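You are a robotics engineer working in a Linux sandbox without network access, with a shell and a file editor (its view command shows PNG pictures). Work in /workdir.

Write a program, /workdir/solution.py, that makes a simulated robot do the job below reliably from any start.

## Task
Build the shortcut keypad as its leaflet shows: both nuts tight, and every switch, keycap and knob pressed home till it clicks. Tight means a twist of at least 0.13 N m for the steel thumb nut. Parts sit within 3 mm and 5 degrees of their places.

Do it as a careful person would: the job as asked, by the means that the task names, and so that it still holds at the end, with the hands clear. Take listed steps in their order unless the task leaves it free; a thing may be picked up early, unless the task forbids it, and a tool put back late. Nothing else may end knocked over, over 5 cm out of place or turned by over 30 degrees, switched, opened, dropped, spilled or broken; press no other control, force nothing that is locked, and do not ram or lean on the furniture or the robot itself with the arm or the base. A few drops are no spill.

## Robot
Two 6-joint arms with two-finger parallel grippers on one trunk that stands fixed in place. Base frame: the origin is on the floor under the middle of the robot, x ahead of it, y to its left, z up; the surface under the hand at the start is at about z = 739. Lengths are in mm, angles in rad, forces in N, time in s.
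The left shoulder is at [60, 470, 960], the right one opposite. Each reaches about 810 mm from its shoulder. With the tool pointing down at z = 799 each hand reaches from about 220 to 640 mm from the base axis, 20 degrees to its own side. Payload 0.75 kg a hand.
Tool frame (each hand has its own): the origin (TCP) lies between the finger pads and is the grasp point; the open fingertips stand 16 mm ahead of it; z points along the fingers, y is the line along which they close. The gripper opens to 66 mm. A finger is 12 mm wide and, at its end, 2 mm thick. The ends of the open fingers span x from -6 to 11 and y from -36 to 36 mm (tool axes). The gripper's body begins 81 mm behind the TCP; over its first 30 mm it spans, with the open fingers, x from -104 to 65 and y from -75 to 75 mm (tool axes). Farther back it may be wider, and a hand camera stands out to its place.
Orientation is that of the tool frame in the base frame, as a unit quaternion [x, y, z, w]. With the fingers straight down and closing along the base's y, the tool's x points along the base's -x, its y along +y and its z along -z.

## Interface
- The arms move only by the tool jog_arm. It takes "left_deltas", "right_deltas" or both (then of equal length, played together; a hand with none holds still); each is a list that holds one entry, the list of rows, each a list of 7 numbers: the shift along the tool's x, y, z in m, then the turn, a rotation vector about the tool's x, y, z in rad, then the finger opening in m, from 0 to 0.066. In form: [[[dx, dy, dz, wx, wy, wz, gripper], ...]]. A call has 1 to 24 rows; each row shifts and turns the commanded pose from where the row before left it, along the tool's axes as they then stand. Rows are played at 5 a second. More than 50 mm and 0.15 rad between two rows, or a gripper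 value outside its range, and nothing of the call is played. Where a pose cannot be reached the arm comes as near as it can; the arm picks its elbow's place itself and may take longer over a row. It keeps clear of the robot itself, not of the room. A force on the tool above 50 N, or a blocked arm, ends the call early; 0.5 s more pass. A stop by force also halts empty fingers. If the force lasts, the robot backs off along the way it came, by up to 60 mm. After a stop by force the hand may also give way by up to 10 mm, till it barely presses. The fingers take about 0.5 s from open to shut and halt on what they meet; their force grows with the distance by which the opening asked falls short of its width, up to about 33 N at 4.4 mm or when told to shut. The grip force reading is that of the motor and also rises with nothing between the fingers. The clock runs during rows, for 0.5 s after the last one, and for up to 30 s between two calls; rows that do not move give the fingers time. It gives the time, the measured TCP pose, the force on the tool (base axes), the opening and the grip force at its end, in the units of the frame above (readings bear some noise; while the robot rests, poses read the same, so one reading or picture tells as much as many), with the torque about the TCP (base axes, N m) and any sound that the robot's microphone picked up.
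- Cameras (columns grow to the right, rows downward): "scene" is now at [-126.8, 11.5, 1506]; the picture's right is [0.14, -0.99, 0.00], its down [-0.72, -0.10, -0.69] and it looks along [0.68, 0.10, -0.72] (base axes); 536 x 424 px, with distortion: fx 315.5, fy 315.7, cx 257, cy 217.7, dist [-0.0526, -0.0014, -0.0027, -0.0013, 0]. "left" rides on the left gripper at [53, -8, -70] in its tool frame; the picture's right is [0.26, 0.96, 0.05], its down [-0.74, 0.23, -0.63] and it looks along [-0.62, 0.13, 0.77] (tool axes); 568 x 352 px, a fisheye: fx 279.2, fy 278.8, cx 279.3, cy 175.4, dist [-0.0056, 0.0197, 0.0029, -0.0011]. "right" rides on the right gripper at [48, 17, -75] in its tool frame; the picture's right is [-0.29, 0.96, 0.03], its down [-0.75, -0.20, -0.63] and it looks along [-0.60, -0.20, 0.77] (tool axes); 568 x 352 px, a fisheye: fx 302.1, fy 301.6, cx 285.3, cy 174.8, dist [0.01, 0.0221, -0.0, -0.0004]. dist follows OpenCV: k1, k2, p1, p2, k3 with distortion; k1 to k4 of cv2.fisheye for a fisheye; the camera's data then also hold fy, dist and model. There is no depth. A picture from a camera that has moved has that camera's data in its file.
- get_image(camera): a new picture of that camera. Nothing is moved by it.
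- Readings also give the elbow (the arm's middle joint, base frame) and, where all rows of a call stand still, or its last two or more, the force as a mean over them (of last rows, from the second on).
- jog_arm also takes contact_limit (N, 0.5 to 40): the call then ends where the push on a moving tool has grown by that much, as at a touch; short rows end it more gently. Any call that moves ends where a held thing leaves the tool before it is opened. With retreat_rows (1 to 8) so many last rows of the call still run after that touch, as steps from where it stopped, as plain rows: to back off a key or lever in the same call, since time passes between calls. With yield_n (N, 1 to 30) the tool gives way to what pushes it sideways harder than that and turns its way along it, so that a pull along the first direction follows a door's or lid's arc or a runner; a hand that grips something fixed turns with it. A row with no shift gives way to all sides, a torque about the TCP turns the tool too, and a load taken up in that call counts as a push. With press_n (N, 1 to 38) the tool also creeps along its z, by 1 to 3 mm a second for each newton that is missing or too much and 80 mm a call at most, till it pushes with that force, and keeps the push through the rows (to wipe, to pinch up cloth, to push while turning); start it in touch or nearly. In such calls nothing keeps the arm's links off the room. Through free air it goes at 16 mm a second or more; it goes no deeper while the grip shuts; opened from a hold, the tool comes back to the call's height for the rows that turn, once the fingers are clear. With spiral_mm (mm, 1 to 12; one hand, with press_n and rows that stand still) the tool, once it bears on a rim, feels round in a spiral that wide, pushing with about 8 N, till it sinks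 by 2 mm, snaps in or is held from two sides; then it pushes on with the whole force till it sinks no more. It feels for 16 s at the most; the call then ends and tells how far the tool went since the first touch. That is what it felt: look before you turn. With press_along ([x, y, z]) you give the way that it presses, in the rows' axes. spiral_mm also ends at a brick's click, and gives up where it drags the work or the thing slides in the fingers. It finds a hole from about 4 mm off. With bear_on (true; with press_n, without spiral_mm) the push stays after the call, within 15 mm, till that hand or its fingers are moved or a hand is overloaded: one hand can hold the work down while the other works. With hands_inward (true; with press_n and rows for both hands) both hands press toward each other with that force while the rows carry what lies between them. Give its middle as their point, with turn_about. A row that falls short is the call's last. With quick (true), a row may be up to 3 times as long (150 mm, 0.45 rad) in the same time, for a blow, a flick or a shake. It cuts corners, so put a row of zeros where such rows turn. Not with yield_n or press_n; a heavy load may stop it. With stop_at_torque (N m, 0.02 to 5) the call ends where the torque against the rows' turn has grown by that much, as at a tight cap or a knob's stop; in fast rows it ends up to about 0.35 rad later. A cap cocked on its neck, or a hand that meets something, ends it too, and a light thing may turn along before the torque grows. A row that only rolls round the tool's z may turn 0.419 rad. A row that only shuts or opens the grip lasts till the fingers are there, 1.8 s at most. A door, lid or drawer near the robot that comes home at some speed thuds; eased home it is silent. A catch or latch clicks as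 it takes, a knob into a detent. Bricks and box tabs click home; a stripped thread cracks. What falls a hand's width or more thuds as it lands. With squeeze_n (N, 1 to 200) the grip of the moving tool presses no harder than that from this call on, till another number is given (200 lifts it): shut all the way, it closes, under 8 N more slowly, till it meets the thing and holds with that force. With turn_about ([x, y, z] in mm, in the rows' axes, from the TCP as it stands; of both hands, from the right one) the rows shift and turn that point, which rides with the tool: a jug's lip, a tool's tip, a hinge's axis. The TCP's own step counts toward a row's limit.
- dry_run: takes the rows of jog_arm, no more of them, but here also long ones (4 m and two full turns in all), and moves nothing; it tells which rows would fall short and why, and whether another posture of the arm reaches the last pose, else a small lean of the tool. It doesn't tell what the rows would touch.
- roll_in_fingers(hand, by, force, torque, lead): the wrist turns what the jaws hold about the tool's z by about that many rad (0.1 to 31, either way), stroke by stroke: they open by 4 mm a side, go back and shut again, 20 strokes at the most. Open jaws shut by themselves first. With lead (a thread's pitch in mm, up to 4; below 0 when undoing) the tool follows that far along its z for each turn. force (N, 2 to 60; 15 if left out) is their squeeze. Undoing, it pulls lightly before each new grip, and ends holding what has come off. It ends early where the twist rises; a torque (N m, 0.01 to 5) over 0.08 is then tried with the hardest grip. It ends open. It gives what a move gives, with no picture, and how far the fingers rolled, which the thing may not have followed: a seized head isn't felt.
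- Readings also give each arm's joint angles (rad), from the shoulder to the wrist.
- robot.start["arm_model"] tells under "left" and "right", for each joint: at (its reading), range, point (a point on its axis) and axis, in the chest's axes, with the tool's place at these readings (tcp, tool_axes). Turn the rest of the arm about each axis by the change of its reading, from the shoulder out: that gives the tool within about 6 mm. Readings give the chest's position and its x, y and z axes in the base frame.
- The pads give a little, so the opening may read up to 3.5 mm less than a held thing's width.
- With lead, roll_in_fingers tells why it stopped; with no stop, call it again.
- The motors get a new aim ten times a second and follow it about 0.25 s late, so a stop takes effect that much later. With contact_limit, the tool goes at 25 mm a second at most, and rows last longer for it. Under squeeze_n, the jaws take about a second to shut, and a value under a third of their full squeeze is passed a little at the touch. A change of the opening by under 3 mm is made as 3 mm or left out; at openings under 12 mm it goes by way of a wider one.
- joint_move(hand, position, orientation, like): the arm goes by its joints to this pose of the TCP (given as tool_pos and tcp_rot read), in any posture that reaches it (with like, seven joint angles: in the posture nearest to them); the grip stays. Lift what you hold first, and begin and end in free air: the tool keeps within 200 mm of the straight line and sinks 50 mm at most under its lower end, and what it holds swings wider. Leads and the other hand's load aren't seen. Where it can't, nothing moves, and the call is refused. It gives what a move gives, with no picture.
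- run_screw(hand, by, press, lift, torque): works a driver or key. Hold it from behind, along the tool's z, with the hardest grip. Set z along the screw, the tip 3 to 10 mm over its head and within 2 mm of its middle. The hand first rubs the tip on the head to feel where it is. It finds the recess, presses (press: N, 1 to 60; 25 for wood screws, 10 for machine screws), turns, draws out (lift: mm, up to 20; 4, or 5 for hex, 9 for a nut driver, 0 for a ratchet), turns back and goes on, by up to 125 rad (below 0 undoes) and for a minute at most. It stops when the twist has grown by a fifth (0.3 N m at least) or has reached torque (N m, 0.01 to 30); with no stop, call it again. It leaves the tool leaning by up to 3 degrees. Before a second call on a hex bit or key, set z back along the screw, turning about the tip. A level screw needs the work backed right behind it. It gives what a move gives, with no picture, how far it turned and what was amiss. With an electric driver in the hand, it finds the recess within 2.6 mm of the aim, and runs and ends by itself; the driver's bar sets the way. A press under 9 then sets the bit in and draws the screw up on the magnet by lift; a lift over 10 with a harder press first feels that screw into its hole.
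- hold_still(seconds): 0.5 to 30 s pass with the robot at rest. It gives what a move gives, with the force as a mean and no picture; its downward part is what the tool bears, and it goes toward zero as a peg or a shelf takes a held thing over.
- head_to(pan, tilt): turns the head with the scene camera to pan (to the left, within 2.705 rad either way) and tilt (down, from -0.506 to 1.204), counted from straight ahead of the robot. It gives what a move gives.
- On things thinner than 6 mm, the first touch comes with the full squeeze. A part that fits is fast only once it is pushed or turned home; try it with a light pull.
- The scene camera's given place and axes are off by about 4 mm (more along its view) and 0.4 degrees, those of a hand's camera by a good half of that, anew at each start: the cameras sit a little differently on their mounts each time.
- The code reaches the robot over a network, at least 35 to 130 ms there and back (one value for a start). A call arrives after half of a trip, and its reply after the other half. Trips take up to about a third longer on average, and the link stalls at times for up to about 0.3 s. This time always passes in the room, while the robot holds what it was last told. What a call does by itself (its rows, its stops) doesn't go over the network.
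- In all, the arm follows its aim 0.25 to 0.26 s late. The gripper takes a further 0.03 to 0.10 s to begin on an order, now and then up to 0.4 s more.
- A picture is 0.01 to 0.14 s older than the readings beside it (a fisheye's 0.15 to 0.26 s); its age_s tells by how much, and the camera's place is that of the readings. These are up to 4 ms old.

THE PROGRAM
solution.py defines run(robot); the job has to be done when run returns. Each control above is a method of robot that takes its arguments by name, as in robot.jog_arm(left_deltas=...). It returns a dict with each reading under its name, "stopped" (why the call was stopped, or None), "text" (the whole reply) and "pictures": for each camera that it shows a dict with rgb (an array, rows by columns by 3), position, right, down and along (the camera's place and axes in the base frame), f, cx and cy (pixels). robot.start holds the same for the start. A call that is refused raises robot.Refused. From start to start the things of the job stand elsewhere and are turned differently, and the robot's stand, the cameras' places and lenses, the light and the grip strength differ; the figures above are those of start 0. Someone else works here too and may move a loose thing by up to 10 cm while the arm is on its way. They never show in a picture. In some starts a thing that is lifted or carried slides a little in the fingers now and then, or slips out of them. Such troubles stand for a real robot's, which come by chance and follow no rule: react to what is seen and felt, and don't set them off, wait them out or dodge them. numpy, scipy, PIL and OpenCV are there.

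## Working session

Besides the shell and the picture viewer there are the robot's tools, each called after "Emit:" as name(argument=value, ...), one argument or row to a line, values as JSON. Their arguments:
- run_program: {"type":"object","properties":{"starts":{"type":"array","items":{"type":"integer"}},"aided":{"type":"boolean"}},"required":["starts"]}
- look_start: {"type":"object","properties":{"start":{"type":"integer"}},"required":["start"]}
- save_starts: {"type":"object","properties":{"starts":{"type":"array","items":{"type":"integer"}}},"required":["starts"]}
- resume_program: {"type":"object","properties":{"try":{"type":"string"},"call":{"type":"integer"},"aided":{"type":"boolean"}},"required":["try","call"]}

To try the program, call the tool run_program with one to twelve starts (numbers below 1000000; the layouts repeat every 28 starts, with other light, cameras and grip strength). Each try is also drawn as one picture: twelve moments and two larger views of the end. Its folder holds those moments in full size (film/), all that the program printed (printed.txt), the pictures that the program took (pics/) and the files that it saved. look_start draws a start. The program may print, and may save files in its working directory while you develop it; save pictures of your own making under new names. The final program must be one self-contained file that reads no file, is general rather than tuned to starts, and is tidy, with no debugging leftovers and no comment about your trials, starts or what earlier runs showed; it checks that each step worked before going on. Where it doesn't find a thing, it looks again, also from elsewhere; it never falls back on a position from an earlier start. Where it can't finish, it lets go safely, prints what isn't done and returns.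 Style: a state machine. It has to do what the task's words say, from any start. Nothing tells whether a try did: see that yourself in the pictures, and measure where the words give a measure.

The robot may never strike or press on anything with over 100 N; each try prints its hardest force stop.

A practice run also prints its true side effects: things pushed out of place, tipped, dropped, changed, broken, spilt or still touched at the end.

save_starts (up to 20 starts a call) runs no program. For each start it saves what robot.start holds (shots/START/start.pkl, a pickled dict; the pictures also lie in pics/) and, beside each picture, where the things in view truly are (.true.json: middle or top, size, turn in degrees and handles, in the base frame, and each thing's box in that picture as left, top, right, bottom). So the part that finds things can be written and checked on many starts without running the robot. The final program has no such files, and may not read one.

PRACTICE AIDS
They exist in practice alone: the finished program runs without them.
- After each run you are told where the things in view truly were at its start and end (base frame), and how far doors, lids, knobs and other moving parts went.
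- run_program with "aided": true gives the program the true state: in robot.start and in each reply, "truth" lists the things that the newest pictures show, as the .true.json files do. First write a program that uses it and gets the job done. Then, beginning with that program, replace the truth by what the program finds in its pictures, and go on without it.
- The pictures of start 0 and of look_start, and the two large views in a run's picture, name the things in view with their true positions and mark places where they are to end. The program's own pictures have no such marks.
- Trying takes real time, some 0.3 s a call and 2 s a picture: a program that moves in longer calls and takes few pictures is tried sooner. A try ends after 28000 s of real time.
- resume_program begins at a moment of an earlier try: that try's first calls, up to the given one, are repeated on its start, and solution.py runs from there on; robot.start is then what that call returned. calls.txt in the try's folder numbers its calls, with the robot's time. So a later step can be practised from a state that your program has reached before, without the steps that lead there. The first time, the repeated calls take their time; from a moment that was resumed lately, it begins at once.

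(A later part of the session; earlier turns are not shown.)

```bash
cd /workdir && cat src/h_job.py | head -520
```

```text
# ---------------------------------------------------------------- planning

LEANS = np.arange(-0.7, 0.85, 0.1)
TIGHT = 0.13       # N m


def grasps(lie, scale, leans=LEANS):
    """The tool's poses in a part's frame with which it can be taken as it lies, each with its lean."""
    return [(resized(hold, scale) @ placed(hand(0.0, lean), PINCH, 4 * abs(np.sin(lean)) * UP), lean)
            for hold in lie.holds for lean in leans]


def plan_carry(cell, arm, lie, frame, targets, on_keypad):
    """The cheapest way for an arm to bring a part from its frame to one of the targets: cost, arm, source, grasp, target."""
    room, kind, scale = cell.room, lie.kind, cell.estimate.scale
    hull = hand_points(opening_for(kind))
    sources = [turn @ resized(lie.pose, scale) for turn in turned(frame, lie.symmetry)]
    best = (np.inf, arm, None, None, None)

    def cost(tool, on_bench):
        strain = arm.chain.strain(tool) + 0.5 * np.arccos(np.clip(-tool[2, 2], -1, 1)) ** 2
        if strain == np.inf:
            return strain
        if on_bench:
            return strain + room.hindrance(tool, hull) + cell.blocked_near(tool)
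        if kind is NUT:
            strain += 0.1 * abs(arm.chain.unfold(tool)[2] - 2.2)
        return strain + (room.intrusion(apply(tool, hull)) / 8) ** 2

    for grasp, lean in grasps(lie, scale, [0.0] if kind is NUT and on_keypad else LEANS):
        taking, source = cheapest((cost(source @ grasp, True), source) for source in sources)
        taking += (0.8 * abs(lean) if on_keypad else 0.0) + norm(grasp[:2, 3]) / 400
        if taking < best[0]:
            putting, target = cheapest((cost(target @ grasp, not on_keypad) + extra, target) for extra, target in targets)
            best = cheapest([best, (taking + putting, arm, source, grasp, target)])
    return best


def opening_for(kind):
    return min(kind.width + 13, WIDE)


def plan_pull(cell, arm, pegs, floor, goal):
    """The cheapest way for an arm to hold the keypad by one of these pegs on its way: cost, arm, the tool's pose on the keypad."""
    keypad, hull, options = cell.keypad, hand_points(22), []
    for peg, yaw, lean in itertools.product(pegs, spaced(0.6, 0.2), np.arange(0.1, 0.86, 0.05)):
        bearing = heading(keypad.at(*peg)[:3, 3] - arm.chain.shoulder) - yaw_of(keypad.pose)
        hold = placed(hand(bearing + yaw, lean), PINCH + [2, 0, 0], np.r_[peg, floor + 0.5 + 3 * np.sin(lean)] * keypad.scale)
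        options.append((lean + sum(arm.chain.strain(tool) + cell.room.intrusion(apply(tool, hull)) / 10
                                   for tool in (keypad.pose @ hold, goal @ hold)), arm, hold))
    return cheapest(options)


def plan_keypad(cell, parts):
    """The best place for the keypad that it can be slid to, the area that it sweeps, and the parts in its way."""
    room, frame = cell.room, cell.keypad.pose
    blocked = room.cluttered.copy()
    for board in cell.boards.values():
        room.paint(blocked, cell.outline(board.pose, 12), 1)
    room.paint(blocked, cell.outline(frame, 7), 0)
    askew, options = wrap(np.pi / 2 - yaw_of(frame), np.pi), []
    for x, y, turn in itertools.product(range(-140, 50, 10), range(-160, 170, 10), (0, askew)):
        goal = level(frame[:3, 3] + [x, y, 0], yaw_of(frame) + turn)
        studs = apply(goal, np.c_[STUDS, [0, 0]] * cell.estimate.scale)
        cost = room.intrusion(studs + 150 * UP, 110) / 10 + max(0.0, 380 - goal[0, 3]) / 50
        for arm, stud in zip(cell.arms, sorted(studs, key=lambda stud: -stud[1])):
            to_stud, to_middle = norm((np.array([stud, goal[:3, 3]]) - arm.chain.shoulder)[:, :2]) - arm.chain.reach
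            cost += max(0.0, to_stud + 45) / 40 + max(0.0, to_stud + 22) / 5 + max(0.0, to_middle) / 120
        swept, in_way = np.vstack([cell.outline(frame, 4), cell.outline(goal, 26)]), []
        if x or y or turn:
            hull = cv2.convexHull(swept[:, :2].astype(np.float32))
            in_way = [part for part in parts if cv2.pointPolygonTest(hull, part.position[:2].tolist(), True) > -8]
            cost += 0.3 + np.hypot(x, y) / 1000 + 0.1 * abs(turn) + 0.2 * len(in_way)
        options.append((cost, goal, swept, in_way))
    best = (np.inf,)
    for cost, goal, swept, in_way in sorted(options, key=lambda option: option[0]):
        if cost < best[0]:
            path = room.paint(0 * blocked, np.vstack([cell.outline(frame, 0), cell.outline(goal, 6)]), 1)
            best = cheapest([best, (cost + cv2.sumElems(path * blocked)[0] / 60, goal, swept, in_way)])
    return best[1:]


# ---------------------------------------------------------------- the job

class State(enum.Enum):
    LOOK_ROUND = enum.auto()
    SURVEY = enum.auto()
    CHOOSE = enum.auto()
    MAKE_ROOM = enum.auto()
    SLIDE = enum.auto()
    FIND = enum.auto()
    PLAN = enum.auto()
    PICK = enum.auto()
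    SET_DOWN = enum.auto()
    CARRY = enum.auto()
    THREAD = enum.auto()
    SEAT = enum.auto()
    START_THREAD = enum.auto()
    TIGHTEN = enum.auto()
    PRESS = enum.auto()
    PUSH_HOME = enum.auto()
    CHECK = enum.auto()
    TICK_OFF = enum.auto()
    RECOVER = enum.auto()
    FINISH = enum.auto()


class Step:
    """One part that has to go to one place."""

    def __init__(self, kind, number):
        self.kind, self.number, self.place = kind, number, kind.places[number]
        self.setbacks, self.placed, self.fast = 0, False, kind in BOARDS

    def __str__(self):
        return self.kind.name + (f" {self.number + 1}" if len(self.kind.places) > 1 else "")


class Job:
    """The state machine. Each state is the method of its name, which gives the next state."""

    PATIENCE = 8

    def __init__(self, robot):
        self.cell = Cell(robot)
        self.keypad, self.room = self.cell.keypad, self.cell.room
        self.steps = [Step(kind, number) for kind in BOARDS + SMALL_PARTS for number in range(len(kind.places))]
        self.step = self.steps[0]       # the step whose part is being handled
        self.fitted = []                # the small parts' steps that are done
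        self.state = State.LOOK_ROUND
        self.arm = self.thing = self.sighting = self.grasp = self.source = self.target = None
        self.goal = self.kept_free = self.placed_for = None
        self.direct = False

    def run(self):
        while self.state:
            try:
                self.state = getattr(self, self.state.name.lower())()
            except (Trouble, self.cell.robot.Refused) as trouble:
                print(f"{self.step}: {trouble}")
                self.step.setbacks += 1
                self.state = self.state and (State.RECOVER if self.step.setbacks < self.PATIENCE + 3 else State.FINISH)

    def loose_parts(self):
        """Which sighting is the part of which step."""
        steps, sightings = [step for step in self.steps if step.kind in SMALL_PARTS], self.cell.sightings
        costs = [[self.unlike(sighting, step) + norm(sighting.position - self.keypad.at(*step.place)[:3, 3]) / 5000
                  for sighting in sightings] + [1.15] * len(steps) for step in steps]
        return {steps[i]: sightings[j] for i, j in zip(*linear_sum_assignment(costs)) if j < len(sightings)}

    def unlike(self, sighting, step):
        """How unlikely it is that this is the loose part for that step."""
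        fitted = [self.keypad.at(*done.place)[:3, 3] for done in self.fitted if done.kind in (step.kind, sighting.best.lie.kind)]
        return sighting.unlike(step) + 9 * any(map(sighting.is_at, fitted)) + 0.2 * sum(map(sighting.is_at, self.cell.misses))

    def seat_pose(self, height):
        """The tool's pose with which the held part is over its place, at this height."""
        return self.keypad.at(*self.step.place, height) @ self.target @ inverse(self.thing.frame)

    def height_of(self, point):
        return apply(inverse(self.keypad.pose), point)[2] / self.keypad.scale

    def holding(self):
        return self.arm.opening == 0 and -5 < self.arm.gap - self.step.kind.width * self.keypad.scale < 2.5

    def let_go(self, rise=35.0):
        self.arm.grip(self.arm.gap + 7)
        self.thing.relocate(self.thing.pose, [1, 1, 1, 0.02, 0.02, 0.01])
        self.arm.move(raised(self.arm.tool, rise), step=10, free=False)

    def note_obstacles(self):
        cell, keypad = self.cell, self.keypad
        tops = [circle(8, KNOB.rim, *at) for at in SHAFTS] + [circle(5, NUT.rim, *at) for at in STUDS]
        tops += [square(step.kind.width, step.kind.home + step.kind.height, *step.place) for step in self.fitted]
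        self.room.set_known([cell.outline(keypad.pose, 2, 18), cell.outline(keypad.pose, -4, PLATE_TOP - 1)]
                            + [apply(keypad.pose, top * keypad.scale) for top in tops]
                            + [cell.outline(board.pose, -2, 8) for board in cell.boards.values() if board is not self.thing]
                            + [circle(25, 15) + part.position for part in self.loose_parts().values() if part is not self.sighting])

    def look_round(self):
        self.cell.look_from_above()
        return State.SURVEY

    def survey(self):
        cell = self.cell
        cell.survey(self.step.kind in SMALL_PARTS)
        self.room.discount([cell.outline(thing.pose, 9) for thing in (self.keypad, *cell.boards.values())]
                           + [circle(36, 0) + part.position for part in self.loose_parts().values()])
        return State.CHOOSE

    def choose(self):
        if not self.steps or self.step.setbacks >= self.PATIENCE and self.step in self.steps:
            return State.FINISH
        self.step, self.kept_free = self.steps[0], None
        return State.MAKE_ROOM if self.step.kind in (CIRCUIT_BOARD, NUT) and self.placed_for is not self.step.kind else State.FIND

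    def make_room(self):
        """The keypad has to stand where both arms reach it; parts in its way are put aside first."""
        frame, parts = self.keypad.pose, self.loose_parts()
        self.goal, swept, in_way = plan_keypad(self.cell, parts.values())
        near = max(norm((frame[:3, 3] - arm.chain.shoulder)[:2]) for arm in self.cell.arms) < 660
        if norm(self.goal - frame).max() < 0.02 or near and self.step.kind in BOARDS:
            self.placed_for = self.step.kind
            return State.FIND
        if not in_way:
            return State.SLIDE
        self.step, self.kept_free = next(step for step in parts if parts[step] in in_way), swept
        return State.FIND

    def slide(self):
        """The hands slide the keypad over the bench by its studs; if they can't reach both, one takes a post in its middle."""
        cell, keypad, bare = self.cell, self.keypad, CIRCUIT_BOARD in self.cell.boards
        pulls = [plan_pull(cell, arm, [stud], CIRCUIT_BOARD.home if bare else PLATE_TOP, self.goal)
                 for arm, stud in zip(cell.arms, sorted(STUDS, key=lambda stud: -keypad.at(*stud)[1, 3]))]
        if any(cost > 8 for cost, _, _ in pulls):
            pegs, floor = (POSTS[:4], BASE_TOP) if bare else (SHAFTS, PLATE_TOP + 4)
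            pulls = [cheapest(plan_pull(cell, arm, pegs, floor, self.goal) for arm in cell.arms)]
        if pulls[0][0] == np.inf:
            raise Trouble("no hand gets at the keypad")
        arms, holds = list(zip(*pulls))[1:]
        cell.park(arms[0].partner)
        for arm, hold in zip(arms, holds):
            cell.go(arm, raised(keypad.pose @ hold, 25), opening=22)
            cell.look_at_work(arm)
            arm.move(keypad.pose @ hold, step=8, free=False)
            arm.settle(keypad.pose @ hold, PINCH, 1.0, 0.8, 4)
            arm.grip(0)
        start, count = keypad.pose, 18
        shift, turn = self.goal[:3, 3] - start[:3, 3], wrap(yaw_of(self.goal) - yaw_of(start))
        path = [level(start[:3, 3] + share * shift, yaw_of(start) + share * turn) for share in np.arange(1, count + 1) / count]
        arms[0].jog(*([row for aim in arm.aims_along(frame @ hold for frame in path)[0] for row in arm.rows_to(aim, 0)]
                      for arm, hold in zip(arms, holds)))
        for arm in arms:
            arm.grip(22)
            arm.move(cell.cruising(arm, arm.tool), step=12, free=False)
        keypad.frame = self.goal
        keypad.loosen(8 * cell.NUDGE)
        cell.locate(keypad)
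        if norm(keypad.pose[:3, 3] - self.goal[:3, 3]) > 15:
            raise Trouble("the keypad did not come along")
        return State.CHOOSE

    def find(self):
        if self.step.kind in BOARDS:
            self.cell.locate(self.cell.boards[self.step.kind])
            return State.PLAN
        inspected = []
        while (sighting := self.loose_parts().get(self.step)) and len(inspected) < 6:
            if sighting in inspected:
                if self.unlike(sighting, self.step) > 0.85 + 0.05 * self.step.setbacks:
                    break
                self.sighting = sighting
                return State.PLAN
            inspected.append(self.cell.inspect(sighting.position))
        self.step.setbacks += 1.5
        return State.SURVEY

    def plan(self):
        """A part goes straight to its place if it can; else it is first set down upright where that is easy."""
        cell, step, kind = self.cell, self.step, self.step.kind
        if kind in BOARDS:
            self.thing, self.sighting = cell.boards[kind], None
            lie, frame = kind.lies[0], self.thing.pose
        else:
            self.thing = cell.part
            lie, frame = self.sighting.matches[kind].lie, self.sighting.matches[kind].frame
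        self.note_obstacles()
        seat, options = self.keypad.at(*step.place, kind.rim), []
        for arm in cell.arms:
            if self.kept_free is None and lie.stands:
                options.append((*plan_carry(cell, arm, lie, frame, [(0.0, at) for at in turned(seat, kind.symmetry)], True), True))
        detour = (0.9 if kind is SWITCH else 0.45) + 0.5 * step.setbacks
        for arm in cell.arms:
            if kind in SMALL_PARTS and min((option[0] for option in options), default=np.inf) > detour:
                spots = self.room.free_spots({arm, cell.nearest_arm(seat[:3, 3])}, self.kept_free)
                targets = [(0.05 * rank + cost, at @ resized(rest, cell.estimate.scale)) for cost, rest in lie.righted()
                           for rank, spot in enumerate(spots) for at in turned(pose(position=spot), ROUND)]
                cost, *way = plan_carry(cell, arm, lie, frame, targets, False)
                options.append((cost + detour, *way, False))
        cost, self.arm, source, self.grasp, target, self.direct = cheapest(options)
        if cost > 12:
            raise Trouble("no hand gets at it")
        self.target = inverse(seat) @ target if self.direct else target
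        if kind in SMALL_PARTS:
            self.thing.shape = kind.shape
            self.thing.relocate(source, [1.5, 1.5, 1.2, 0.003, 0.003, 0.05 * (kind.symmetry != ROUND) + 0.001])
        return State.PICK

    def pick(self):
        cell, arm, thing, kind = self.cell, self.arm, self.thing, self.step.kind

        def correct():
            return thing.watch(cell.look(arm), [0.3, 0.3, 0.2, 0, 0, 0], support=0.4, in_view=0.2)

        cell.travel(arm, raised(thing.pose @ self.grasp, 45), opening=opening_for(kind))
        seen = correct()
        arm.move(raised(thing.pose @ self.grasp, 22), step=12)
        if not correct() and not seen:
            cell.misses.append(thing.pose[:3, 3])
            raise Trouble("it is no longer there")
        arm.settle(raised(thing.pose @ self.grasp, 22), aside=2.0, height=4.0, tries=3)
        arm.move(raised(thing.pose @ self.grasp, 0.5), step=8, free=False)
        correct()
        tool = thing.pose @ self.grasp
        if arm.miss(tool, PINCH)[2] > -8:
            arm.settle(tool, aside=1.2, height=0.9, tries=8, across=0.4 if kind is SWITCH else 1.2)
        if norm(arm.miss(tool, PINCH)[:3]) > 2.8:
            cell.blocked.append(tool)
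            raise Trouble("the hand does not get down to it")
        self.source, frame = thing.pose, inverse(arm.tool) @ thing.pose
        arm.grip(0)
        if not self.holding():
            cell.misses.append(thing.pose[:3, 3])
            raise Trouble("the fingers missed it")
        thing.relocate(shifted(frame, [0, -apply(frame, self.grasp[:3, 3])[1], 0]), [0.8, 0.8, 0.8, 0.025, 0.025, 0.025], arm)
        if self.sighting:
            cell.forget(self.sighting.position)
        arm.move(raised(arm.tool, 25), step=10, free=False)
        return State.CARRY if self.direct else State.SET_DOWN

    def set_down(self):
        cell, arm, thing = self.cell, self.arm, self.thing
        cell.travel(arm, raised(self.target @ inverse(thing.frame), 15))
        thing.watch(cell.look(arm), cell.SLIP, support=0.4, in_view=0.15)
        tool, point = self.target @ inverse(thing.frame), thing.frame[:3, 3]
        arm.move(raised(tool, 3), step=5)
        arm.peck(tool, point, 3)
        position = thing.pose[:3, 3]
        self.let_go()
        if self.step.kind in SMALL_PARTS:
            cell.inspect(position)
        self.step.setbacks += 0.5
        return State.RECOVER if self.target is self.source else State.CHOOSE

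    def carry(self):
        cell, arm, kind = self.cell, self.arm, self.step.kind
        across = self.keypad.pose[:3, 1] * (kind in BOARDS)      # a board would hide the keypad
        aside = -40 * across * np.sign(across @ arm.chain.to_wrist(self.seat_pose(kind.rim)))
        cell.travel(arm, shifted(self.seat_pose(kind.rim + 26), 1.3 * aside))
        cell.look_at_work(arm, self.thing)
        arm.move(shifted(self.seat_pose(kind.rim + (18 if kind in BOARDS else 9)), aside), step=12)
        cell.look_at_work(arm, self.thing)
        if not self.holding():
            raise Trouble("it has slipped")
        return State.THREAD if kind in BOARDS else State.SEAT

    def thread(self):
        """Brings a board's holes onto the studs, the one that the camera sees first."""
        cell, arm, board, keypad, kind = self.cell, self.arm, self.thing, self.keypad, self.step.kind
        near, far = sorted(STUDS, key=lambda stud: apply(board.frame, np.r_[stud, 0])[0])
        hole = np.r_[near, 0] * keypad.scale

        def over(height):
            dip = pose(rot([0, 0.022 * np.sign(near[0]), 0]))
            return keypad.at(*near, height) @ dip @ pose(position=-hole) @ inverse(board.frame)

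        def height(stud):
            return self.height_of(board.at(*stud)[:3, 3])

        arm.move(over(kind.rim + 16), step=12)
        arm.settle(over(kind.rim + 16), apply(board.frame, hole), 1.5, 4.0, 3)
        arm.move(over(kind.rim + 5), step=6)
        arm.settle(over(kind.rim + 5), apply(board.frame, hole), 0.7, 3.0, 4)
        for attempt in range(6):
            cell.look_at_work(arm, board, False)
            way = (-1) ** attempt
            if height(near) > kind.rim - 1.8:
                arm.feel_about(over(kind.rim), apply(board.frame, hole), 3 + 0.3 * attempt, 0.014, 0.012 * way)
            elif height(far) > kind.rim - 2.5:
                arm.feel_about(raised(arm.tool, kind.rim - height(far)), PINCH, 2, 0.004, 0, 0.035 * way)
            else:
                break
        else:
            raise Trouble("it does not go onto the studs")
        keypad.frame = level(np.r_[board.pose[:2, 3], keypad.frame[2, 3]], yaw_of(board.pose))
        arm.move(self.seat_pose(kind.home), step=2, free=False)
        self.step.placed = True
        self.let_go(60)
        keypad.loosen(4 * cell.NUDGE)
        return State.CHECK

    def seat(self):
        """Touches down beside the seat, then feels for it until the part sinks deeper than there."""
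        cell, arm, kind = self.cell, self.arm, self.step.kind
        point, lift, bias = self.thing.frame[:3, 3], 5 if kind is SWITCH else 3, np.zeros(3)
        arm.clicked = False
        arm.peck(shifted(self.seat_pose(kind.rim), 3.2 * self.keypad.pose[:3, 1]), point, lift)
        on_rim = arm.joints

        def sunk():
            return arm.miss(arm.true_forward(on_rim)[0], point)[2]

        for attempt in range(10):
            cell.look_at_work(arm, self.thing)
            sight = arm.tool[:3, :3] @ (point - arm.mount[:3, 3])       # the touch tells what the camera can't
            target = self.seat_pose(kind.rim)
            target = shifted(target, sight * (sunk() - arm.miss(target, point)[2]) / sight[2])
            if arm.clicked or sunk() > 1.1 and norm(arm.miss(target, point)[:2]) < 2:
                self.step.placed = True
                return State.START_THREAD if kind is NUT else State.PRESS
            if sunk() < 0:
                on_rim = arm.joints
            arm.peck(shifted(target, bias), point, 3)
            bias[:2] = np.clip(bias[:2] + 0.6 * arm.miss(target, point)[:2], -3, 3)
            if sunk() < 1.8:
                arm.feel_about(target, point, 3, 0.010, 0.008 * (-1) ** attempt)
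        raise Trouble("it does not sink into its seat")

    def press_till_click(self, point, most):
        arm, force = self.arm, 2
        while not arm.clicked and force < most and arm.force < 43 + 2 * self.step.setbacks:
            force += 6 if force < 26 else 4
            arm.press(point, force - 2, force)
        arm.press(point, *np.geomspace(force, 1, 4)[1:])

    def press(self):
        self.press_till_click(self.thing.frame[:3, 3], 26)
        self.let_go()
        return State.CHECK

    def fingertips_over(self, arm, spot, leans):
        """Brings the shut fingertips just over a spot of the keypad, and gives the pose in which they touch it."""
        hull, position = hand_points(0), self.keypad.at(*spot)[:3, 3]
        bearing = heading(position - arm.chain.shoulder)
        tools = [(lean, placed(hand(bearing + yaw, lean), PINCH, position)) for yaw in spaced(0.8, 0.4) for lean in leans]
        turn = cheapest((arm.chain.strain(tool) + 0.8 * lean + self.room.intrusion(apply(tool, hull)), tool[:3, :3])
                        for lean, tool in tools)[1]
        self.cell.go(arm, raised(placed(turn, PINCH, position), 12), opening=0)
        self.cell.look_at_work(arm)
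        tool = placed(turn, PINCH, self.keypad.at(*spot)[:3, 3] + 4 * abs(turn[2, 0]) * UP)
        arm.move(raised(tool, 3), step=6)
        arm.settle(raised(tool, 3), aside=0.8, height=1.5)
        arm.peck(tool, PINCH, 3)

    def push_home(self):
        """Pushes the part down with the shut fingertips; a switch is rocked first, so that its peg finds the board's hole."""
        arm, kind = self.arm, self.step.kind
        self.cell.park(arm.partner)
        self.fingertips_over(arm, (*self.step.place, self.height_of(self.thing.pose[:3, 3]) + kind.height), np.arange(0, 0.8, 0.1))
        if kind is SWITCH:
            arm.feel_about(arm.tool, PINCH, 4, 0.008, 0.008)
        self.press_till_click(PINCH, 42)
        arm.move(raised(arm.tool, 35), step=10, free=False)
        if not arm.clicked:
            raise Trouble("it did not click")
        return State.TICK_OFF

    def start_thread(self):
        self.arm.roll(self.arm.roll_left)
        self.let_go()
        return State.CHECK

    def tighten(self):
        """Runs the nut down stroke by stroke, while the other hand keeps the keypad from turning along."""
        cell, keypad, place = self.cell, self.keypad, self.step.place
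        arm = self.arm = cell.nearest_arm(keypad.at(*place)[:3, 3])
        point, height = np.array([1.0, 0.0, PINCH[2]]), self.height_of(self.thing.pose[:3, 3])
        turn = hand(heading(keypad.at(*place)[:3, 3] - arm.chain.shoulder) + ROLL)
        rolled, firm = 0.0, 0

        def hold():
            return placed(turn, point, keypad.at(*place, max(height - 0.08 * rolled, NUT.home) + 2.2)[:3, 3])

        cell.park(arm)
        self.fingertips_over(arm.partner, (-0.72 * place[0], 6, PLATE_TOP), np.arange(0.4, 0.8, 0.1))
        arm.partner.press(PINCH, 6, 12)
        cell.go(arm, raised(hold(), 18), opening=26)
        cell.look_at_work(arm)
        arm.move(hold(), step=8)
        while firm < 4 and rolled < 55:
            stride = 0.2 if firm else 0.4 if arm.twist > 0.1 or height < NUT.home + 1.5 else 0.8
            if arm.opening == 0 and arm.roll_left < stride - 0.2:
                arm.grip(26)
                arm.roll(arm.roll_left - 2 * ROLL)
            if arm.opening:
                arm.settle(hold(), point, 1.0, 1.0, 4)
                arm.grip(0)
            if not self.holding():
                raise Trouble("the fingers have come off it")
            arm.roll(stride)
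            rolled += stride
            firm += sum(arm.twist > twist for twist in (TIGHT + 0.04, TIGHT + 0.11))
            self.step.fast = firm >= 3
        arm.grip(26)
        for each in (arm, arm.partner):
            each.move(cell.cruising(each, each.tool), step=10, free=False)
        if not self.step.fast:
            raise Trouble("it does not get tight")
        return State.CHECK

    def check(self):
        """A part that has clicked is home; for the others two looks tell whether they sit at their place."""
        cell, keypad, thing, step, kind = self.cell, self.keypad, self.thing, self.step, self.step.kind
        if self.arm.clicked and kind in (SWITCH, KEYCAP, KNOB):
            return State.TICK_OFF
        highest = kind.home if step.fast else kind.rim - 1.5
        bare, place = keypad.shape, np.r_[step.place, np.clip(self.height_of(thing.pose[:3, 3]), kind.home, highest)]
        views = [cell.view_of(keypad.at(*place)[:3, 3], 190 if kind in BOARDS else 150, turn, 0.1, arm=self.arm)
                 for turn in (-0.6, 0.6)]
        keypad.shape, thing.shape = union(bare, kind.shape.at(*place)), kind.shape.behind(bare.at(*-place))
        seen = [keypad.watch(view, cell.NUDGE, support=0.4, in_view=0.1) for view in views]
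        thing.relocate(keypad.at(*place), [1.0, 1.0, 2.5, 0.03, 0.03, 0.03])
        seen += [thing.track(view, 0.4) for view in views]
        keypad.shape, thing.shape = bare, kind.shape
        corners = thing.scale * kind.shape.points
        misses = apply(inverse(keypad.at(*place)) @ thing.pose, corners) - corners
        if sum(seen) < 3 or norm(misses / [2.5, 2.5, 5]).max() > 1:
            step.placed, step.fast = False, kind in BOARDS
            raise Trouble("it does not sit at its place")
        return State.TICK_OFF if step.fast else State.TIGHTEN if kind is NUT else State.PUSH_HOME

    def tick_off(self):
        step, kind = self.step, self.step.kind
        self.keypad.shape = union(self.keypad.shape, kind.shape.at(*step.place, kind.home))
        self.steps.remove(step)
        if not self.cell.boards.pop(kind, None):
            self.fitted.append(step)
        return State.SURVEY if kind is PLATE else State.CHOOSE

    def recover(self):
```

```bash
cd /workdir && sed -n 520,560p src/h_job.py; cat src/a_geometry.py src/b_arm.py
```

```text
    def recover(self):
        """Frees the hands and makes sure of the keypad; a part that is still held goes back to where it lay."""
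        cell, held = self.cell, self.thing and self.thing.holder and self.holding() and not self.step.placed
        for arm in cell.arms:
            if not (held and arm is self.arm):
                arm.grip(max(arm.opening, arm.gap + 7))
            arm.move(cell.cruising(arm, arm.tool), step=10, free=False)
        if held:
            self.target = self.source if self.direct else self.target
            return State.SET_DOWN
        if self.thing and self.thing.holder:
            self.thing.relocate(self.thing.pose, [10, 10, 10, 0.05, 0.05, 0.1])
        if len(cell.palettes) < 2:
            return State.LOOK_ROUND
        cell.locate(self.keypad)
        self.placed_for = None
        return State.CHECK if self.step.placed and self.step in self.steps else State.CHOOSE

    def finish(self):
        if self.steps:
            print("Not done:", ", ".join(map(str, self.steps)))
        self.state = None
        for arm in self.cell.arms:
            arm.grip(max(arm.opening, arm.gap + 7))
            self.cell.park(arm)


def run(robot):
    Job(robot).run()
"""Builds the shortcut keypad from its leaflet with two soft arms and their cameras.

Lengths are in mm, angles in rad, poses are 4 x 4 matrices in the base frame.
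"""
import enum
import itertools

import cv2
import numpy as np
from scipy.linalg import block_diag
from scipy.optimize import linear_sum_assignment
from scipy.spatial.transform import Rotation

# ---------------------------------------------------------------- geometry

UP = np.array([0.0, 0.0, 1.0])
TOOL_DOWN = np.diag([-1.0, 1.0, -1.0])


def rot(vector):
    return cv2.Rodrigues(np.asarray(vector, float))[0]


def rot_z(angle):
    return rot([0.0, 0.0, angle])


def rotvec(matrix):
    axis = 0.5 * np.array([matrix[2, 1] - matrix[1, 2], matrix[0, 2] - matrix[2, 0], matrix[1, 0] - matrix[0, 1]])
    sine, cosine = norm(axis), 0.5 * (np.trace(matrix[:3, :3]) - 1)
    if cosine < -0.99:
        return Rotation.from_matrix(matrix[:3, :3]).as_rotvec()
    return axis * (np.arctan2(sine, cosine) / sine if sine > 1e-12 else 1.0)


def pose(rotation=None, position=(0, 0, 0)):
    result = np.eye(4)
    if rotation is not None:
        result[:3, :3] = rotation
    result[:3, 3] = position
    return result


def small_pose(six):
    return pose(rot(six[3:]), six[:3])


def pose_vector(frame):
    return np.r_[frame[:3, 3], rotvec(frame)]


def inverse(frame):
    return pose(frame[:3, :3].T, -frame[:3, :3].T @ frame[:3, 3])


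def apply(frame, points):
    return np.asarray(points, float) @ frame[:3, :3].T + frame[:3, 3]


def shifted(frame, shift):
    return pose(frame[:3, :3], frame[:3, 3] + shift)


def raised(frame, height):
    return shifted(frame, UP * height)


def resized(frame, factor):
    return pose(frame[:3, :3], frame[:3, 3] * factor)


def turned(frame, count):
    """The pose and its equals after each of so many parts of a full turn about its z."""
    return [frame @ pose(rot_z(2 * np.pi * i / count)) for i in range(count)]


def norm(vectors):
    return np.linalg.norm(vectors, axis=-1)


def unit(vectors):
    return vectors / np.maximum(norm(vectors), 1e-12)[..., None]


def wrap(angle, period=2 * np.pi):
    return (angle + period / 2) % period - period / 2


def heading(vector):
    return np.arctan2(vector[1], vector[0])


def yaw_of(frame):
    return heading(frame[:3, 0])


def tilt_of(frame):
    return np.arccos(np.clip(frame[2, 2], -1, 1))


def level(position, yaw):
    return pose(rot_z(yaw), position)


def hand(yaw, lean=0.0):
    """The tool's rotation when its camera faces along yaw and its fingers lean that way from straight down."""
    return rot_z(yaw) @ rot([0.0, -lean, 0.0]) @ TOOL_DOWN


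def placed(rotation, own_point, point):
    """The pose with this rotation that puts a point of its own on the given one."""
    return pose(rotation, point - rotation @ np.asarray(own_point, float))


def swing_between(first, second):
    return unit(np.cross(first, second)) * np.arccos(np.clip(first @ second, -1, 1))


def spaced(limit, step):
    return np.arange(-round(limit / step), round(limit / step) + 1) * step


def cheapest(options):
    """The option whose first entry, its cost, is least."""
    return min(options, key=lambda option: option[0])


def derivative(function, steps):
    """The value of a function of a change, at no change, and its Jacobian there."""
    value = function(np.zeros(len(steps)))
    return value, np.stack([(function(step) - value) / step.sum() for step in np.diag(steps)], -1)


# ---------------------------------------------------------------- estimation

class Estimate:
    """One Kalman filter for the parts' scale, the arms' errors and the things' poses."""

    def __init__(self):
        self.covariance = np.zeros((0, 0))
        self.owners = []
        self.scale = 0.97
        self.block = self.add(self, [0.04])

    def add(self, owner, sigmas):
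        self.covariance = block_diag(self.covariance, np.diag(np.square(sigmas)))
        self.owners.append(owner)
        return np.arange(len(self.covariance) - len(sigmas), len(self.covariance))

    def correct(self, change):
        self.scale *= 1 + change[0]

    def loosen(self, block, sigmas, kept=1.0):
        """Keeps only a share of what ties these values to the rest, and adds doubt to them."""
        self.covariance[block] *= kept
        self.covariance[:, block] *= kept
        self.covariance[block, block] += np.square(sigmas)

    def spread(self, jacobian):
        return jacobian @ self.covariance @ jacobian.T

    def update(self, jacobian, missing, before, after):
        """Brings a function of the state to a measured value, as its covariance shrinks from before to after."""
        gain = np.linalg.solve(before, jacobian @ self.covariance).T
        self.covariance -= gain @ (before - after) @ gain.T
        self.covariance = (self.covariance + self.covariance.T) / 2
        for _ in range(2):
            change = gain @ missing()
            for owner in self.owners:
                owner.correct(change[owner.block])


# ---------------------------------------------------------------- arms

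JOINTS = [0, 1, 3, 4, 5, 6]
UPPER_ARM, FOREARM = 305.9, 300.0
WRIST = 200.0          # from the wrist's centre to the TCP
REACH = 594.0          # from the shoulder to the wrist's centre, with the elbow still bent
LOWEST_ELBOW = 53.0    # over the shoulder, near the end of that joint
ROLL = 2.5             # how far the last joint is turned either way
WIDE = 66.0
PINCH = np.array([3.8, 0.0, 15.7])     # midway between the fingertips, in the tool's frame


class Trouble(Exception):
    """A step did not work out; the state machine decides how to go on."""


class Chain:
    """The kinematics of one arm."""

    def __init__(self, model, chest):
        self.zero = np.array(model["at"])[JOINTS]
        self.limits = (np.array(model["range"])[JOINTS] + [0.005, -0.005]).T
        self.points = np.array(model["point"])[JOINTS] + chest
        self.axes = unit(np.array(model["axis"])[JOINTS])
        self.tool = pose(Rotation.from_matrix(np.array(model["tool_axes"]).T).as_matrix(), model["tcp"] + chest)
        self.shoulder = self.points[1]
        self.sign = np.sign(self.shoulder[1])
        self.reach = REACH

    def forward(self, joints):
        """The tool's pose and its Jacobian."""
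        turn, shift = np.eye(3), np.zeros(3)
        axes, points = np.empty((6, 3)), np.empty((6, 3))
        for i in range(6):
            axes[i], points[i] = turn @ self.axes[i], turn @ self.points[i] + shift
            turn = turn @ rot(self.axes[i] * (joints[i] - self.zero[i]))
            shift = points[i] - turn @ self.points[i]
        tool = pose(turn, shift) @ self.tool
        return tool, np.vstack([np.cross(axes, tool[:3, 3] - points).T, axes.T])

    def solve(self, target, joints):
        """The joint angles for a pose, starting from the given ones."""
        weights = np.array([1, 1, 1, WRIST, WRIST, WRIST])
        for _ in range(40):
            tool, jacobian = self.forward(joints)
            error = weights * np.r_[target[:3, 3] - tool[:3, 3], rotvec(target[:3, :3] @ tool[:3, :3].T)]
            if np.abs(error).max() < 0.01:
                break
            jacobian = jacobian * weights[:, None]
            step = np.linalg.solve(jacobian.T @ jacobian + 4 * np.eye(6), jacobian.T @ error)
            joints = joints + step * min(1.0, 0.4 / np.abs(step).max())
        return joints

    def to_wrist(self, tool):
        return tool[:3, 3] - WRIST * tool[:3, 2] - self.shoulder

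    def unfold(self, tool):
        """A pose's swing from straight down, the bearing of its wrist, and its yaw counted from that bearing."""
        swing, bearing = swing_between(-UP, tool[:3, 2]), heading(self.to_wrist(tool))
        return swing, bearing, wrap(heading(-rot(-swing) @ tool[:3, 0]) - bearing)

    def between(self, start, end, step, ease=False):
        """Poses along the straight line, turning the way round that the wrist allows."""
        ends = []
        for tool in (start, end):
            swing, bearing, roll = self.unfold(tool)
            ends.append(np.r_[tool[:3, 3], swing, bearing + roll])
        change = ends[1] - ends[0]
        length, left, stride = max(norm(change[:3]), 250 * norm(change[3:]), 1e-6), [0.0], 1.5 if ease else step
        while left[-1] + 1.2 * min(stride, step) < length:
            left.append(left[-1] + min(stride, step))
            stride *= 2.4
        return [pose(rot(at[3:6]) @ hand(at[6]), at[:3]) for at in ends[1] - np.outer(left[::-1], change / length)]

    def pulled_in(self, tool):
        """The pose, shifted level toward the shoulder if it is too far out."""
        wrist = self.to_wrist(tool)
        excess = norm(wrist[:2]) - np.sqrt((self.reach + 3) ** 2 - wrist[2] ** 2)
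        return shifted(tool, -unit(wrist * [1, 1, 0]) * max(excess, 0))

    def strain(self, tool):
        """How awkward a pose is for the arm: 0 at ease, infinite out of reach."""
        wrist = self.to_wrist(tool)
        length, bearing = norm(wrist), heading(wrist)
        if length > self.reach or norm(wrist[:2]) < 150 or abs(bearing) > 1.7:
            return np.inf
        dip = np.arccos((FOREARM ** 2 + length ** 2 - UPPER_ARM ** 2) / (2 * FOREARM * length)) - np.arcsin(wrist[2] / length)
        elbow = wrist[2] + FOREARM * np.sin(dip) - LOWEST_ELBOW
        on_forearm = (rot_z(bearing) @ rot([0, dip, 0])).T @ tool[:3, :3]
        twist, roll = heading(-on_forearm[:0:-1, 2]), heading(-on_forearm[0])
        if not 0.35 < np.arccos(on_forearm[0, 2]) < 2.05 or abs(twist) > 1.4 or abs(roll) > 2.8 or elbow < 0:
            return np.inf
        return (max(0.0, length + 45 - self.reach) / 60) ** 2 + 0.02 * abs(roll) + max(0.0, 0.4 - elbow / 30)


class Arm:
    """One arm, steered by its true pose. Its joints stick, so the command has to lead them by their slack."""

    SLACK = np.array([2.6, 5.1, 4.2, 1.3, 3.1, 2.4]) * 1e-3
    DROOP = np.array([0.0, 27.6, 9.7, 75.0, 41.0, 0.0]) * 1e-3
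    STIFFNESS = np.array([43, 265, 227, 78, 37, 10.4]) * 1e3       # N mm a radian
    TRIMMING = [1, 3, 4, 5]        # the joints that make small corrections
    FOLDING = np.array([0, -0.5, 1, 0, -0.5, 0])       # how they go with the elbow when the wrist comes nearer
    OFFSET, SAG, DRIFT, MOUNT = np.arange(24).reshape(4, 6)
    DOUBT = np.r_[np.array([20, 20, 20, 50, 35, 45, 0, 10, 6, 45, 22, 0, 0.6, 0.6, 0.8, 1.5, 1.2, 1.2]) * 1e-3,
                  2.0, 2.0, 3.0, 0.004, 0.004, 0.004]

    def __init__(self, robot, side, estimate):
        self.robot, self.side, self.estimate = robot, side, estimate
        self.chain = Chain(robot.start["arm_model"][side], np.round(robot.start["chest position"]))
        self.errors = np.zeros(24)
        self.block = estimate.add(self, self.DOUBT)
        self.clicked, self.partner = False, None
        self.note(robot.start)
        self.bracket = inverse(self.read_pose) @ camera_pose(robot.start["pictures"][side])
        self.believe(self.joints - 0.75 * self.droop(self.joints))
        self.last_seen_from = self.joints
        self.opening = WIDE

    def correct(self, change):
        self.errors = self.errors + change
        self.chain.reach = REACH - 60 * self.errors[2]

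    def note(self, reply):
        side = self.side
        self.reply = reply
        self.read_pose = pose(Rotation.from_quat(reply[side + "_tcp_rot"]).as_matrix(), reply[side + "_tool_pos"])
        self.joints = self.chain.solve(self.read_pose, np.array(reply[side + "_joint angles"])[JOINTS])
        self.gap = reply[side + "_finger_gap"]
        self.twist = -self.read_pose[:3, 2] @ reply[side + "_torque"]
        self.force = norm(reply[side + "_contact_force"])
        self.clicked |= any(sound in str(reply.get("heard")) for sound in ("snap", "click"))

    def note_picture(self, picture):
        """The small errors that depend on the posture fade as the arm moves on."""
        self.joints = self.chain.solve(camera_pose(picture) @ inverse(self.bracket), self.joints)
        kept = np.exp(-0.005 - norm(self.joints - self.last_seen_from) / 0.8)
        self.errors[self.DRIFT] *= kept
        self.estimate.loosen(self.block[self.DRIFT], self.DOUBT[self.DRIFT] * np.sqrt(1 - kept ** 2), kept)
        self.last_seen_from = self.joints

    def levers(self, joints):
        """How much the hand's weight bears on each joint."""
        tool, motion = self.chain.forward(joints)
        return -(motion[2] - 0.74 * WRIST * np.cross(motion[3:].T, tool[:3, 2])[:, 2]) / 500

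    def joint_error(self, joints):
        return self.errors[self.OFFSET] + self.errors[self.DRIFT] + self.errors[self.SAG] * self.levers(joints)

    def true_forward(self, joints):
        return self.chain.forward(joints + self.joint_error(joints))

    @property
    def tool(self):
        return self.true_forward(self.joints)[0]

    @property
    def mount(self):
        return self.bracket @ small_pose(self.errors[self.MOUNT])

    def droop(self, joints):
        return self.DROOP * self.levers(joints)

    def aim_for(self, joints, lead):
        """The aim that draws the joints to these angles; lead is 1 or -1 for a joint that has to move that way."""
        droop = self.droop(joints)
        return joints - droop + np.clip(lead, -1, 1) * (self.SLACK + 0.56 * np.abs(droop))

    def believe(self, aim, learning=0.2):
        """The robot doesn't tell its commanded pose; this sets where it is taken to be."""
        self.aim, self.command, self.learning = aim, self.chain.forward(aim)[0], learning

    def rows_to(self, aim, opening):
        """The rows that bring the command to these joint angles."""
        step = pose_vector(inverse(self.command) @ self.chain.forward(aim.clip(*self.chain.limits))[0]) * (aim is not self.aim)
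        if norm(step[:3]) > 48 or norm(step[3:]) > 0.145:
            return self.rows_to((self.aim + aim) / 2, opening) + self.rows_to(aim, opening)
        step = np.r_[step[:3].round(1), step[3:].round(4)]
        self.command, self.aim, self.opening = self.command @ small_pose(step), aim, float(np.clip(opening, 0, WIDE))
        return [[*(step[:3] / 1000).tolist(), *step[3:].tolist(), self.opening / 1000]]

    def jog(self, rows, partner_rows=None):
        """After a stop, or where a row fell short, the robot has set its command anew."""
        moving = {self: rows, self.partner: partner_rows}
        try:
            reply = self.robot.jog_arm(**{arm.side + "_deltas": [own] for arm, own in moving.items() if own})
        except self.robot.Refused as refusal:
            reply = {**self.reply, "stopped": str(refusal)}
        for arm, own in moving.items():
            arm.note(reply)
            if reply["stopped"] or own and "out of reach" in reply["text"]:
                arm.believe(arm.joints - 0.5 * arm.droop(arm.joints), 1.0)
        if reply["stopped"]:
            raise Trouble(f"the {self.side} arm was stopped: {reply['stopped']}")

    def play(self, aims, opening=None):
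        opening, aims = self.opening if opening is None else opening, list(aims)
        while aims:
            rows = []
            while aims and len(rows) <= 20:
                rows += self.rows_to(aims.pop(0), opening)
            self.jog(rows)

    @property
    def roll_left(self):
        """How far the tool can still roll clockwise."""
        return ROLL + self.chain.sign * self.joints[5]

    def roll(self, angle):
        """Rolls the tool about its z, which the last joint does alone."""
        count = max(1, int(np.ceil(abs(angle) / 0.41)))
        turn = round(angle / count, 4)
        self.believe(self.chain.solve(self.command @ pose(rot_z(count * turn)),
                                      self.aim - np.eye(6)[5] * self.chain.sign * count * turn), self.learning)
        self.jog([[0, 0, 0, 0, 0, turn, self.opening / 1000]] * count)

    def aims_along(self, tools):
        """The aims that lead the tool through these poses, and the joint angles that it should end at."""
        joints, aims, lead = self.joints, [], np.zeros(6)
        for tool in tools:
            true = self.chain.solve(self.chain.pulled_in(tool), joints + self.joint_error(joints))
            last, joints = joints, true - self.joint_error(true)
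            lead = np.clip(lead + (joints - last) / 0.002, -1, 1)
            aims.append(self.aim_for(joints, lead))
        return aims + aims[-1:], joints

    def move(self, *targets, step=30.0, opening=None, free=True):
        """Goes through the poses on straight lines. In free air, what the joints end up short by is learnt."""
        aims, joints = self.aims_along(tool for start, end in zip((self.tool, *targets), targets)
                                       for tool in self.chain.between(start, end, step, end is targets[-1]))
        self.play(aims, opening)
        if free:
            self.believe(self.aim + self.learning * np.clip(self.joints - joints, -0.03, 0.03))

    def miss(self, target, point):
        """How far a point of the tool is from where the target pose has it, and the turn about z that is missing."""
        tool = self.tool
        return np.r_[apply(target, point) - apply(tool, point), rotvec(target[:3, :3] @ tool[:3, :3].T)[2]]

    def motion(self, point):
        """The Jacobian of a point of the tool."""
        tool, motion = self.true_forward(self.joints)
        motion[:3] += np.cross(motion[3:].T, tool[:3, :3] @ point).T
        return motion

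    def trim(self, point):
        """The joint steps that make up for each part of a miss."""
        steps = np.zeros((6, 4))
        steps[self.TRIMMING] = np.linalg.inv(self.motion(point)[[0, 1, 2, 5]][:, self.TRIMMING])
        return steps

    def settle(self, target, point=PINCH, aside=0.7, height=1.0, tries=6, across=np.inf):
        """Trims the pose with as few joints as will do. Across is the line along which the fingers close."""
        for _ in range(tries):
            if norm(swing_between(self.tool[:3, 2], target[:3, 2])) > 0.03:
                self.move(target, step=6)
            miss = self.miss(target, point)
            if norm(miss[:2]) < aside and abs(miss[2]) < height and abs(miss[:2] @ target[:2, 1]) < across:
                return True
            miss[2] *= abs(miss[2]) > 0.7 * height
            step = self.trim(point) @ miss
            step[1] *= miss[2] != 0
            wanted = self.joints + step
            self.play([self.aim_for(wanted, step / [1, 5e-4, 1, 2e-3, 2e-3, 2e-3])] * 2)
            error = self.joints - wanted
            self.believe(self.aim + 0.3 * error * (np.abs(step) > 5e-4) + error[2] * self.FOLDING)
        return False

    def bearing_down(self, target, point, force):
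        """The aim with which a point of the tool, at its place in the target pose, pushes straight down."""
        joints = self.joints + self.trim(point) @ self.miss(target, point)
        torques = -self.motion(point)[2] * force
        return self.aim_for(joints, torques / 200) + torques / self.STIFFNESS

    def press(self, point, *forces):
        self.play([self.bearing_down(self.tool, point, force) for force in (*forces, forces[-1])])

    def peck(self, target, point, lift):
        """Lifts a point of the tool over its place in the target pose and lets it sink through there, barely pushing."""
        joints = self.joints + self.trim(point) @ self.miss(raised(target, lift), point)
        above = self.aim_for(joints, (joints - self.joints) / 0.002)
        heights = [*np.arange(lift - 1, -3, -1.0), -3, -3]
        self.play([above, above] + [self.bearing_down(raised(target, z), point, 0.5 + 0.5 * (z < -1.5)) for z in heights])

    def feel_about(self, target, point, depth, zigzag, sweep, roll=0.0):
        """Bears lightly on a rim and moves the wrist to and fro, so that a point of the tool finds its hole."""
        trim = self.trim(point)
        joints = self.joints + trim @ self.miss(target, point)
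        middle = self.aim_for(joints, np.eye(6)[1]) + [0, -trim[1, 2] * depth, 0.001 * depth, 0, 0, 0]
        strokes = [middle + [0, 0, 0, sweep * along, zigzag * (-1) ** i, roll * along]
                   for i, along in enumerate(np.linspace(-1, 1, 9))]
        self.play([*np.repeat([middle, *strokes], 2, 0), middle])

    def grip(self, opening):
        self.play([self.aim], opening)
        return self.gap


def camera_pose(picture):
    axes = np.stack([picture["right"], picture["down"], picture["along"]], 1)
    return pose(Rotation.from_matrix(axes).as_matrix(), picture["position"])
```

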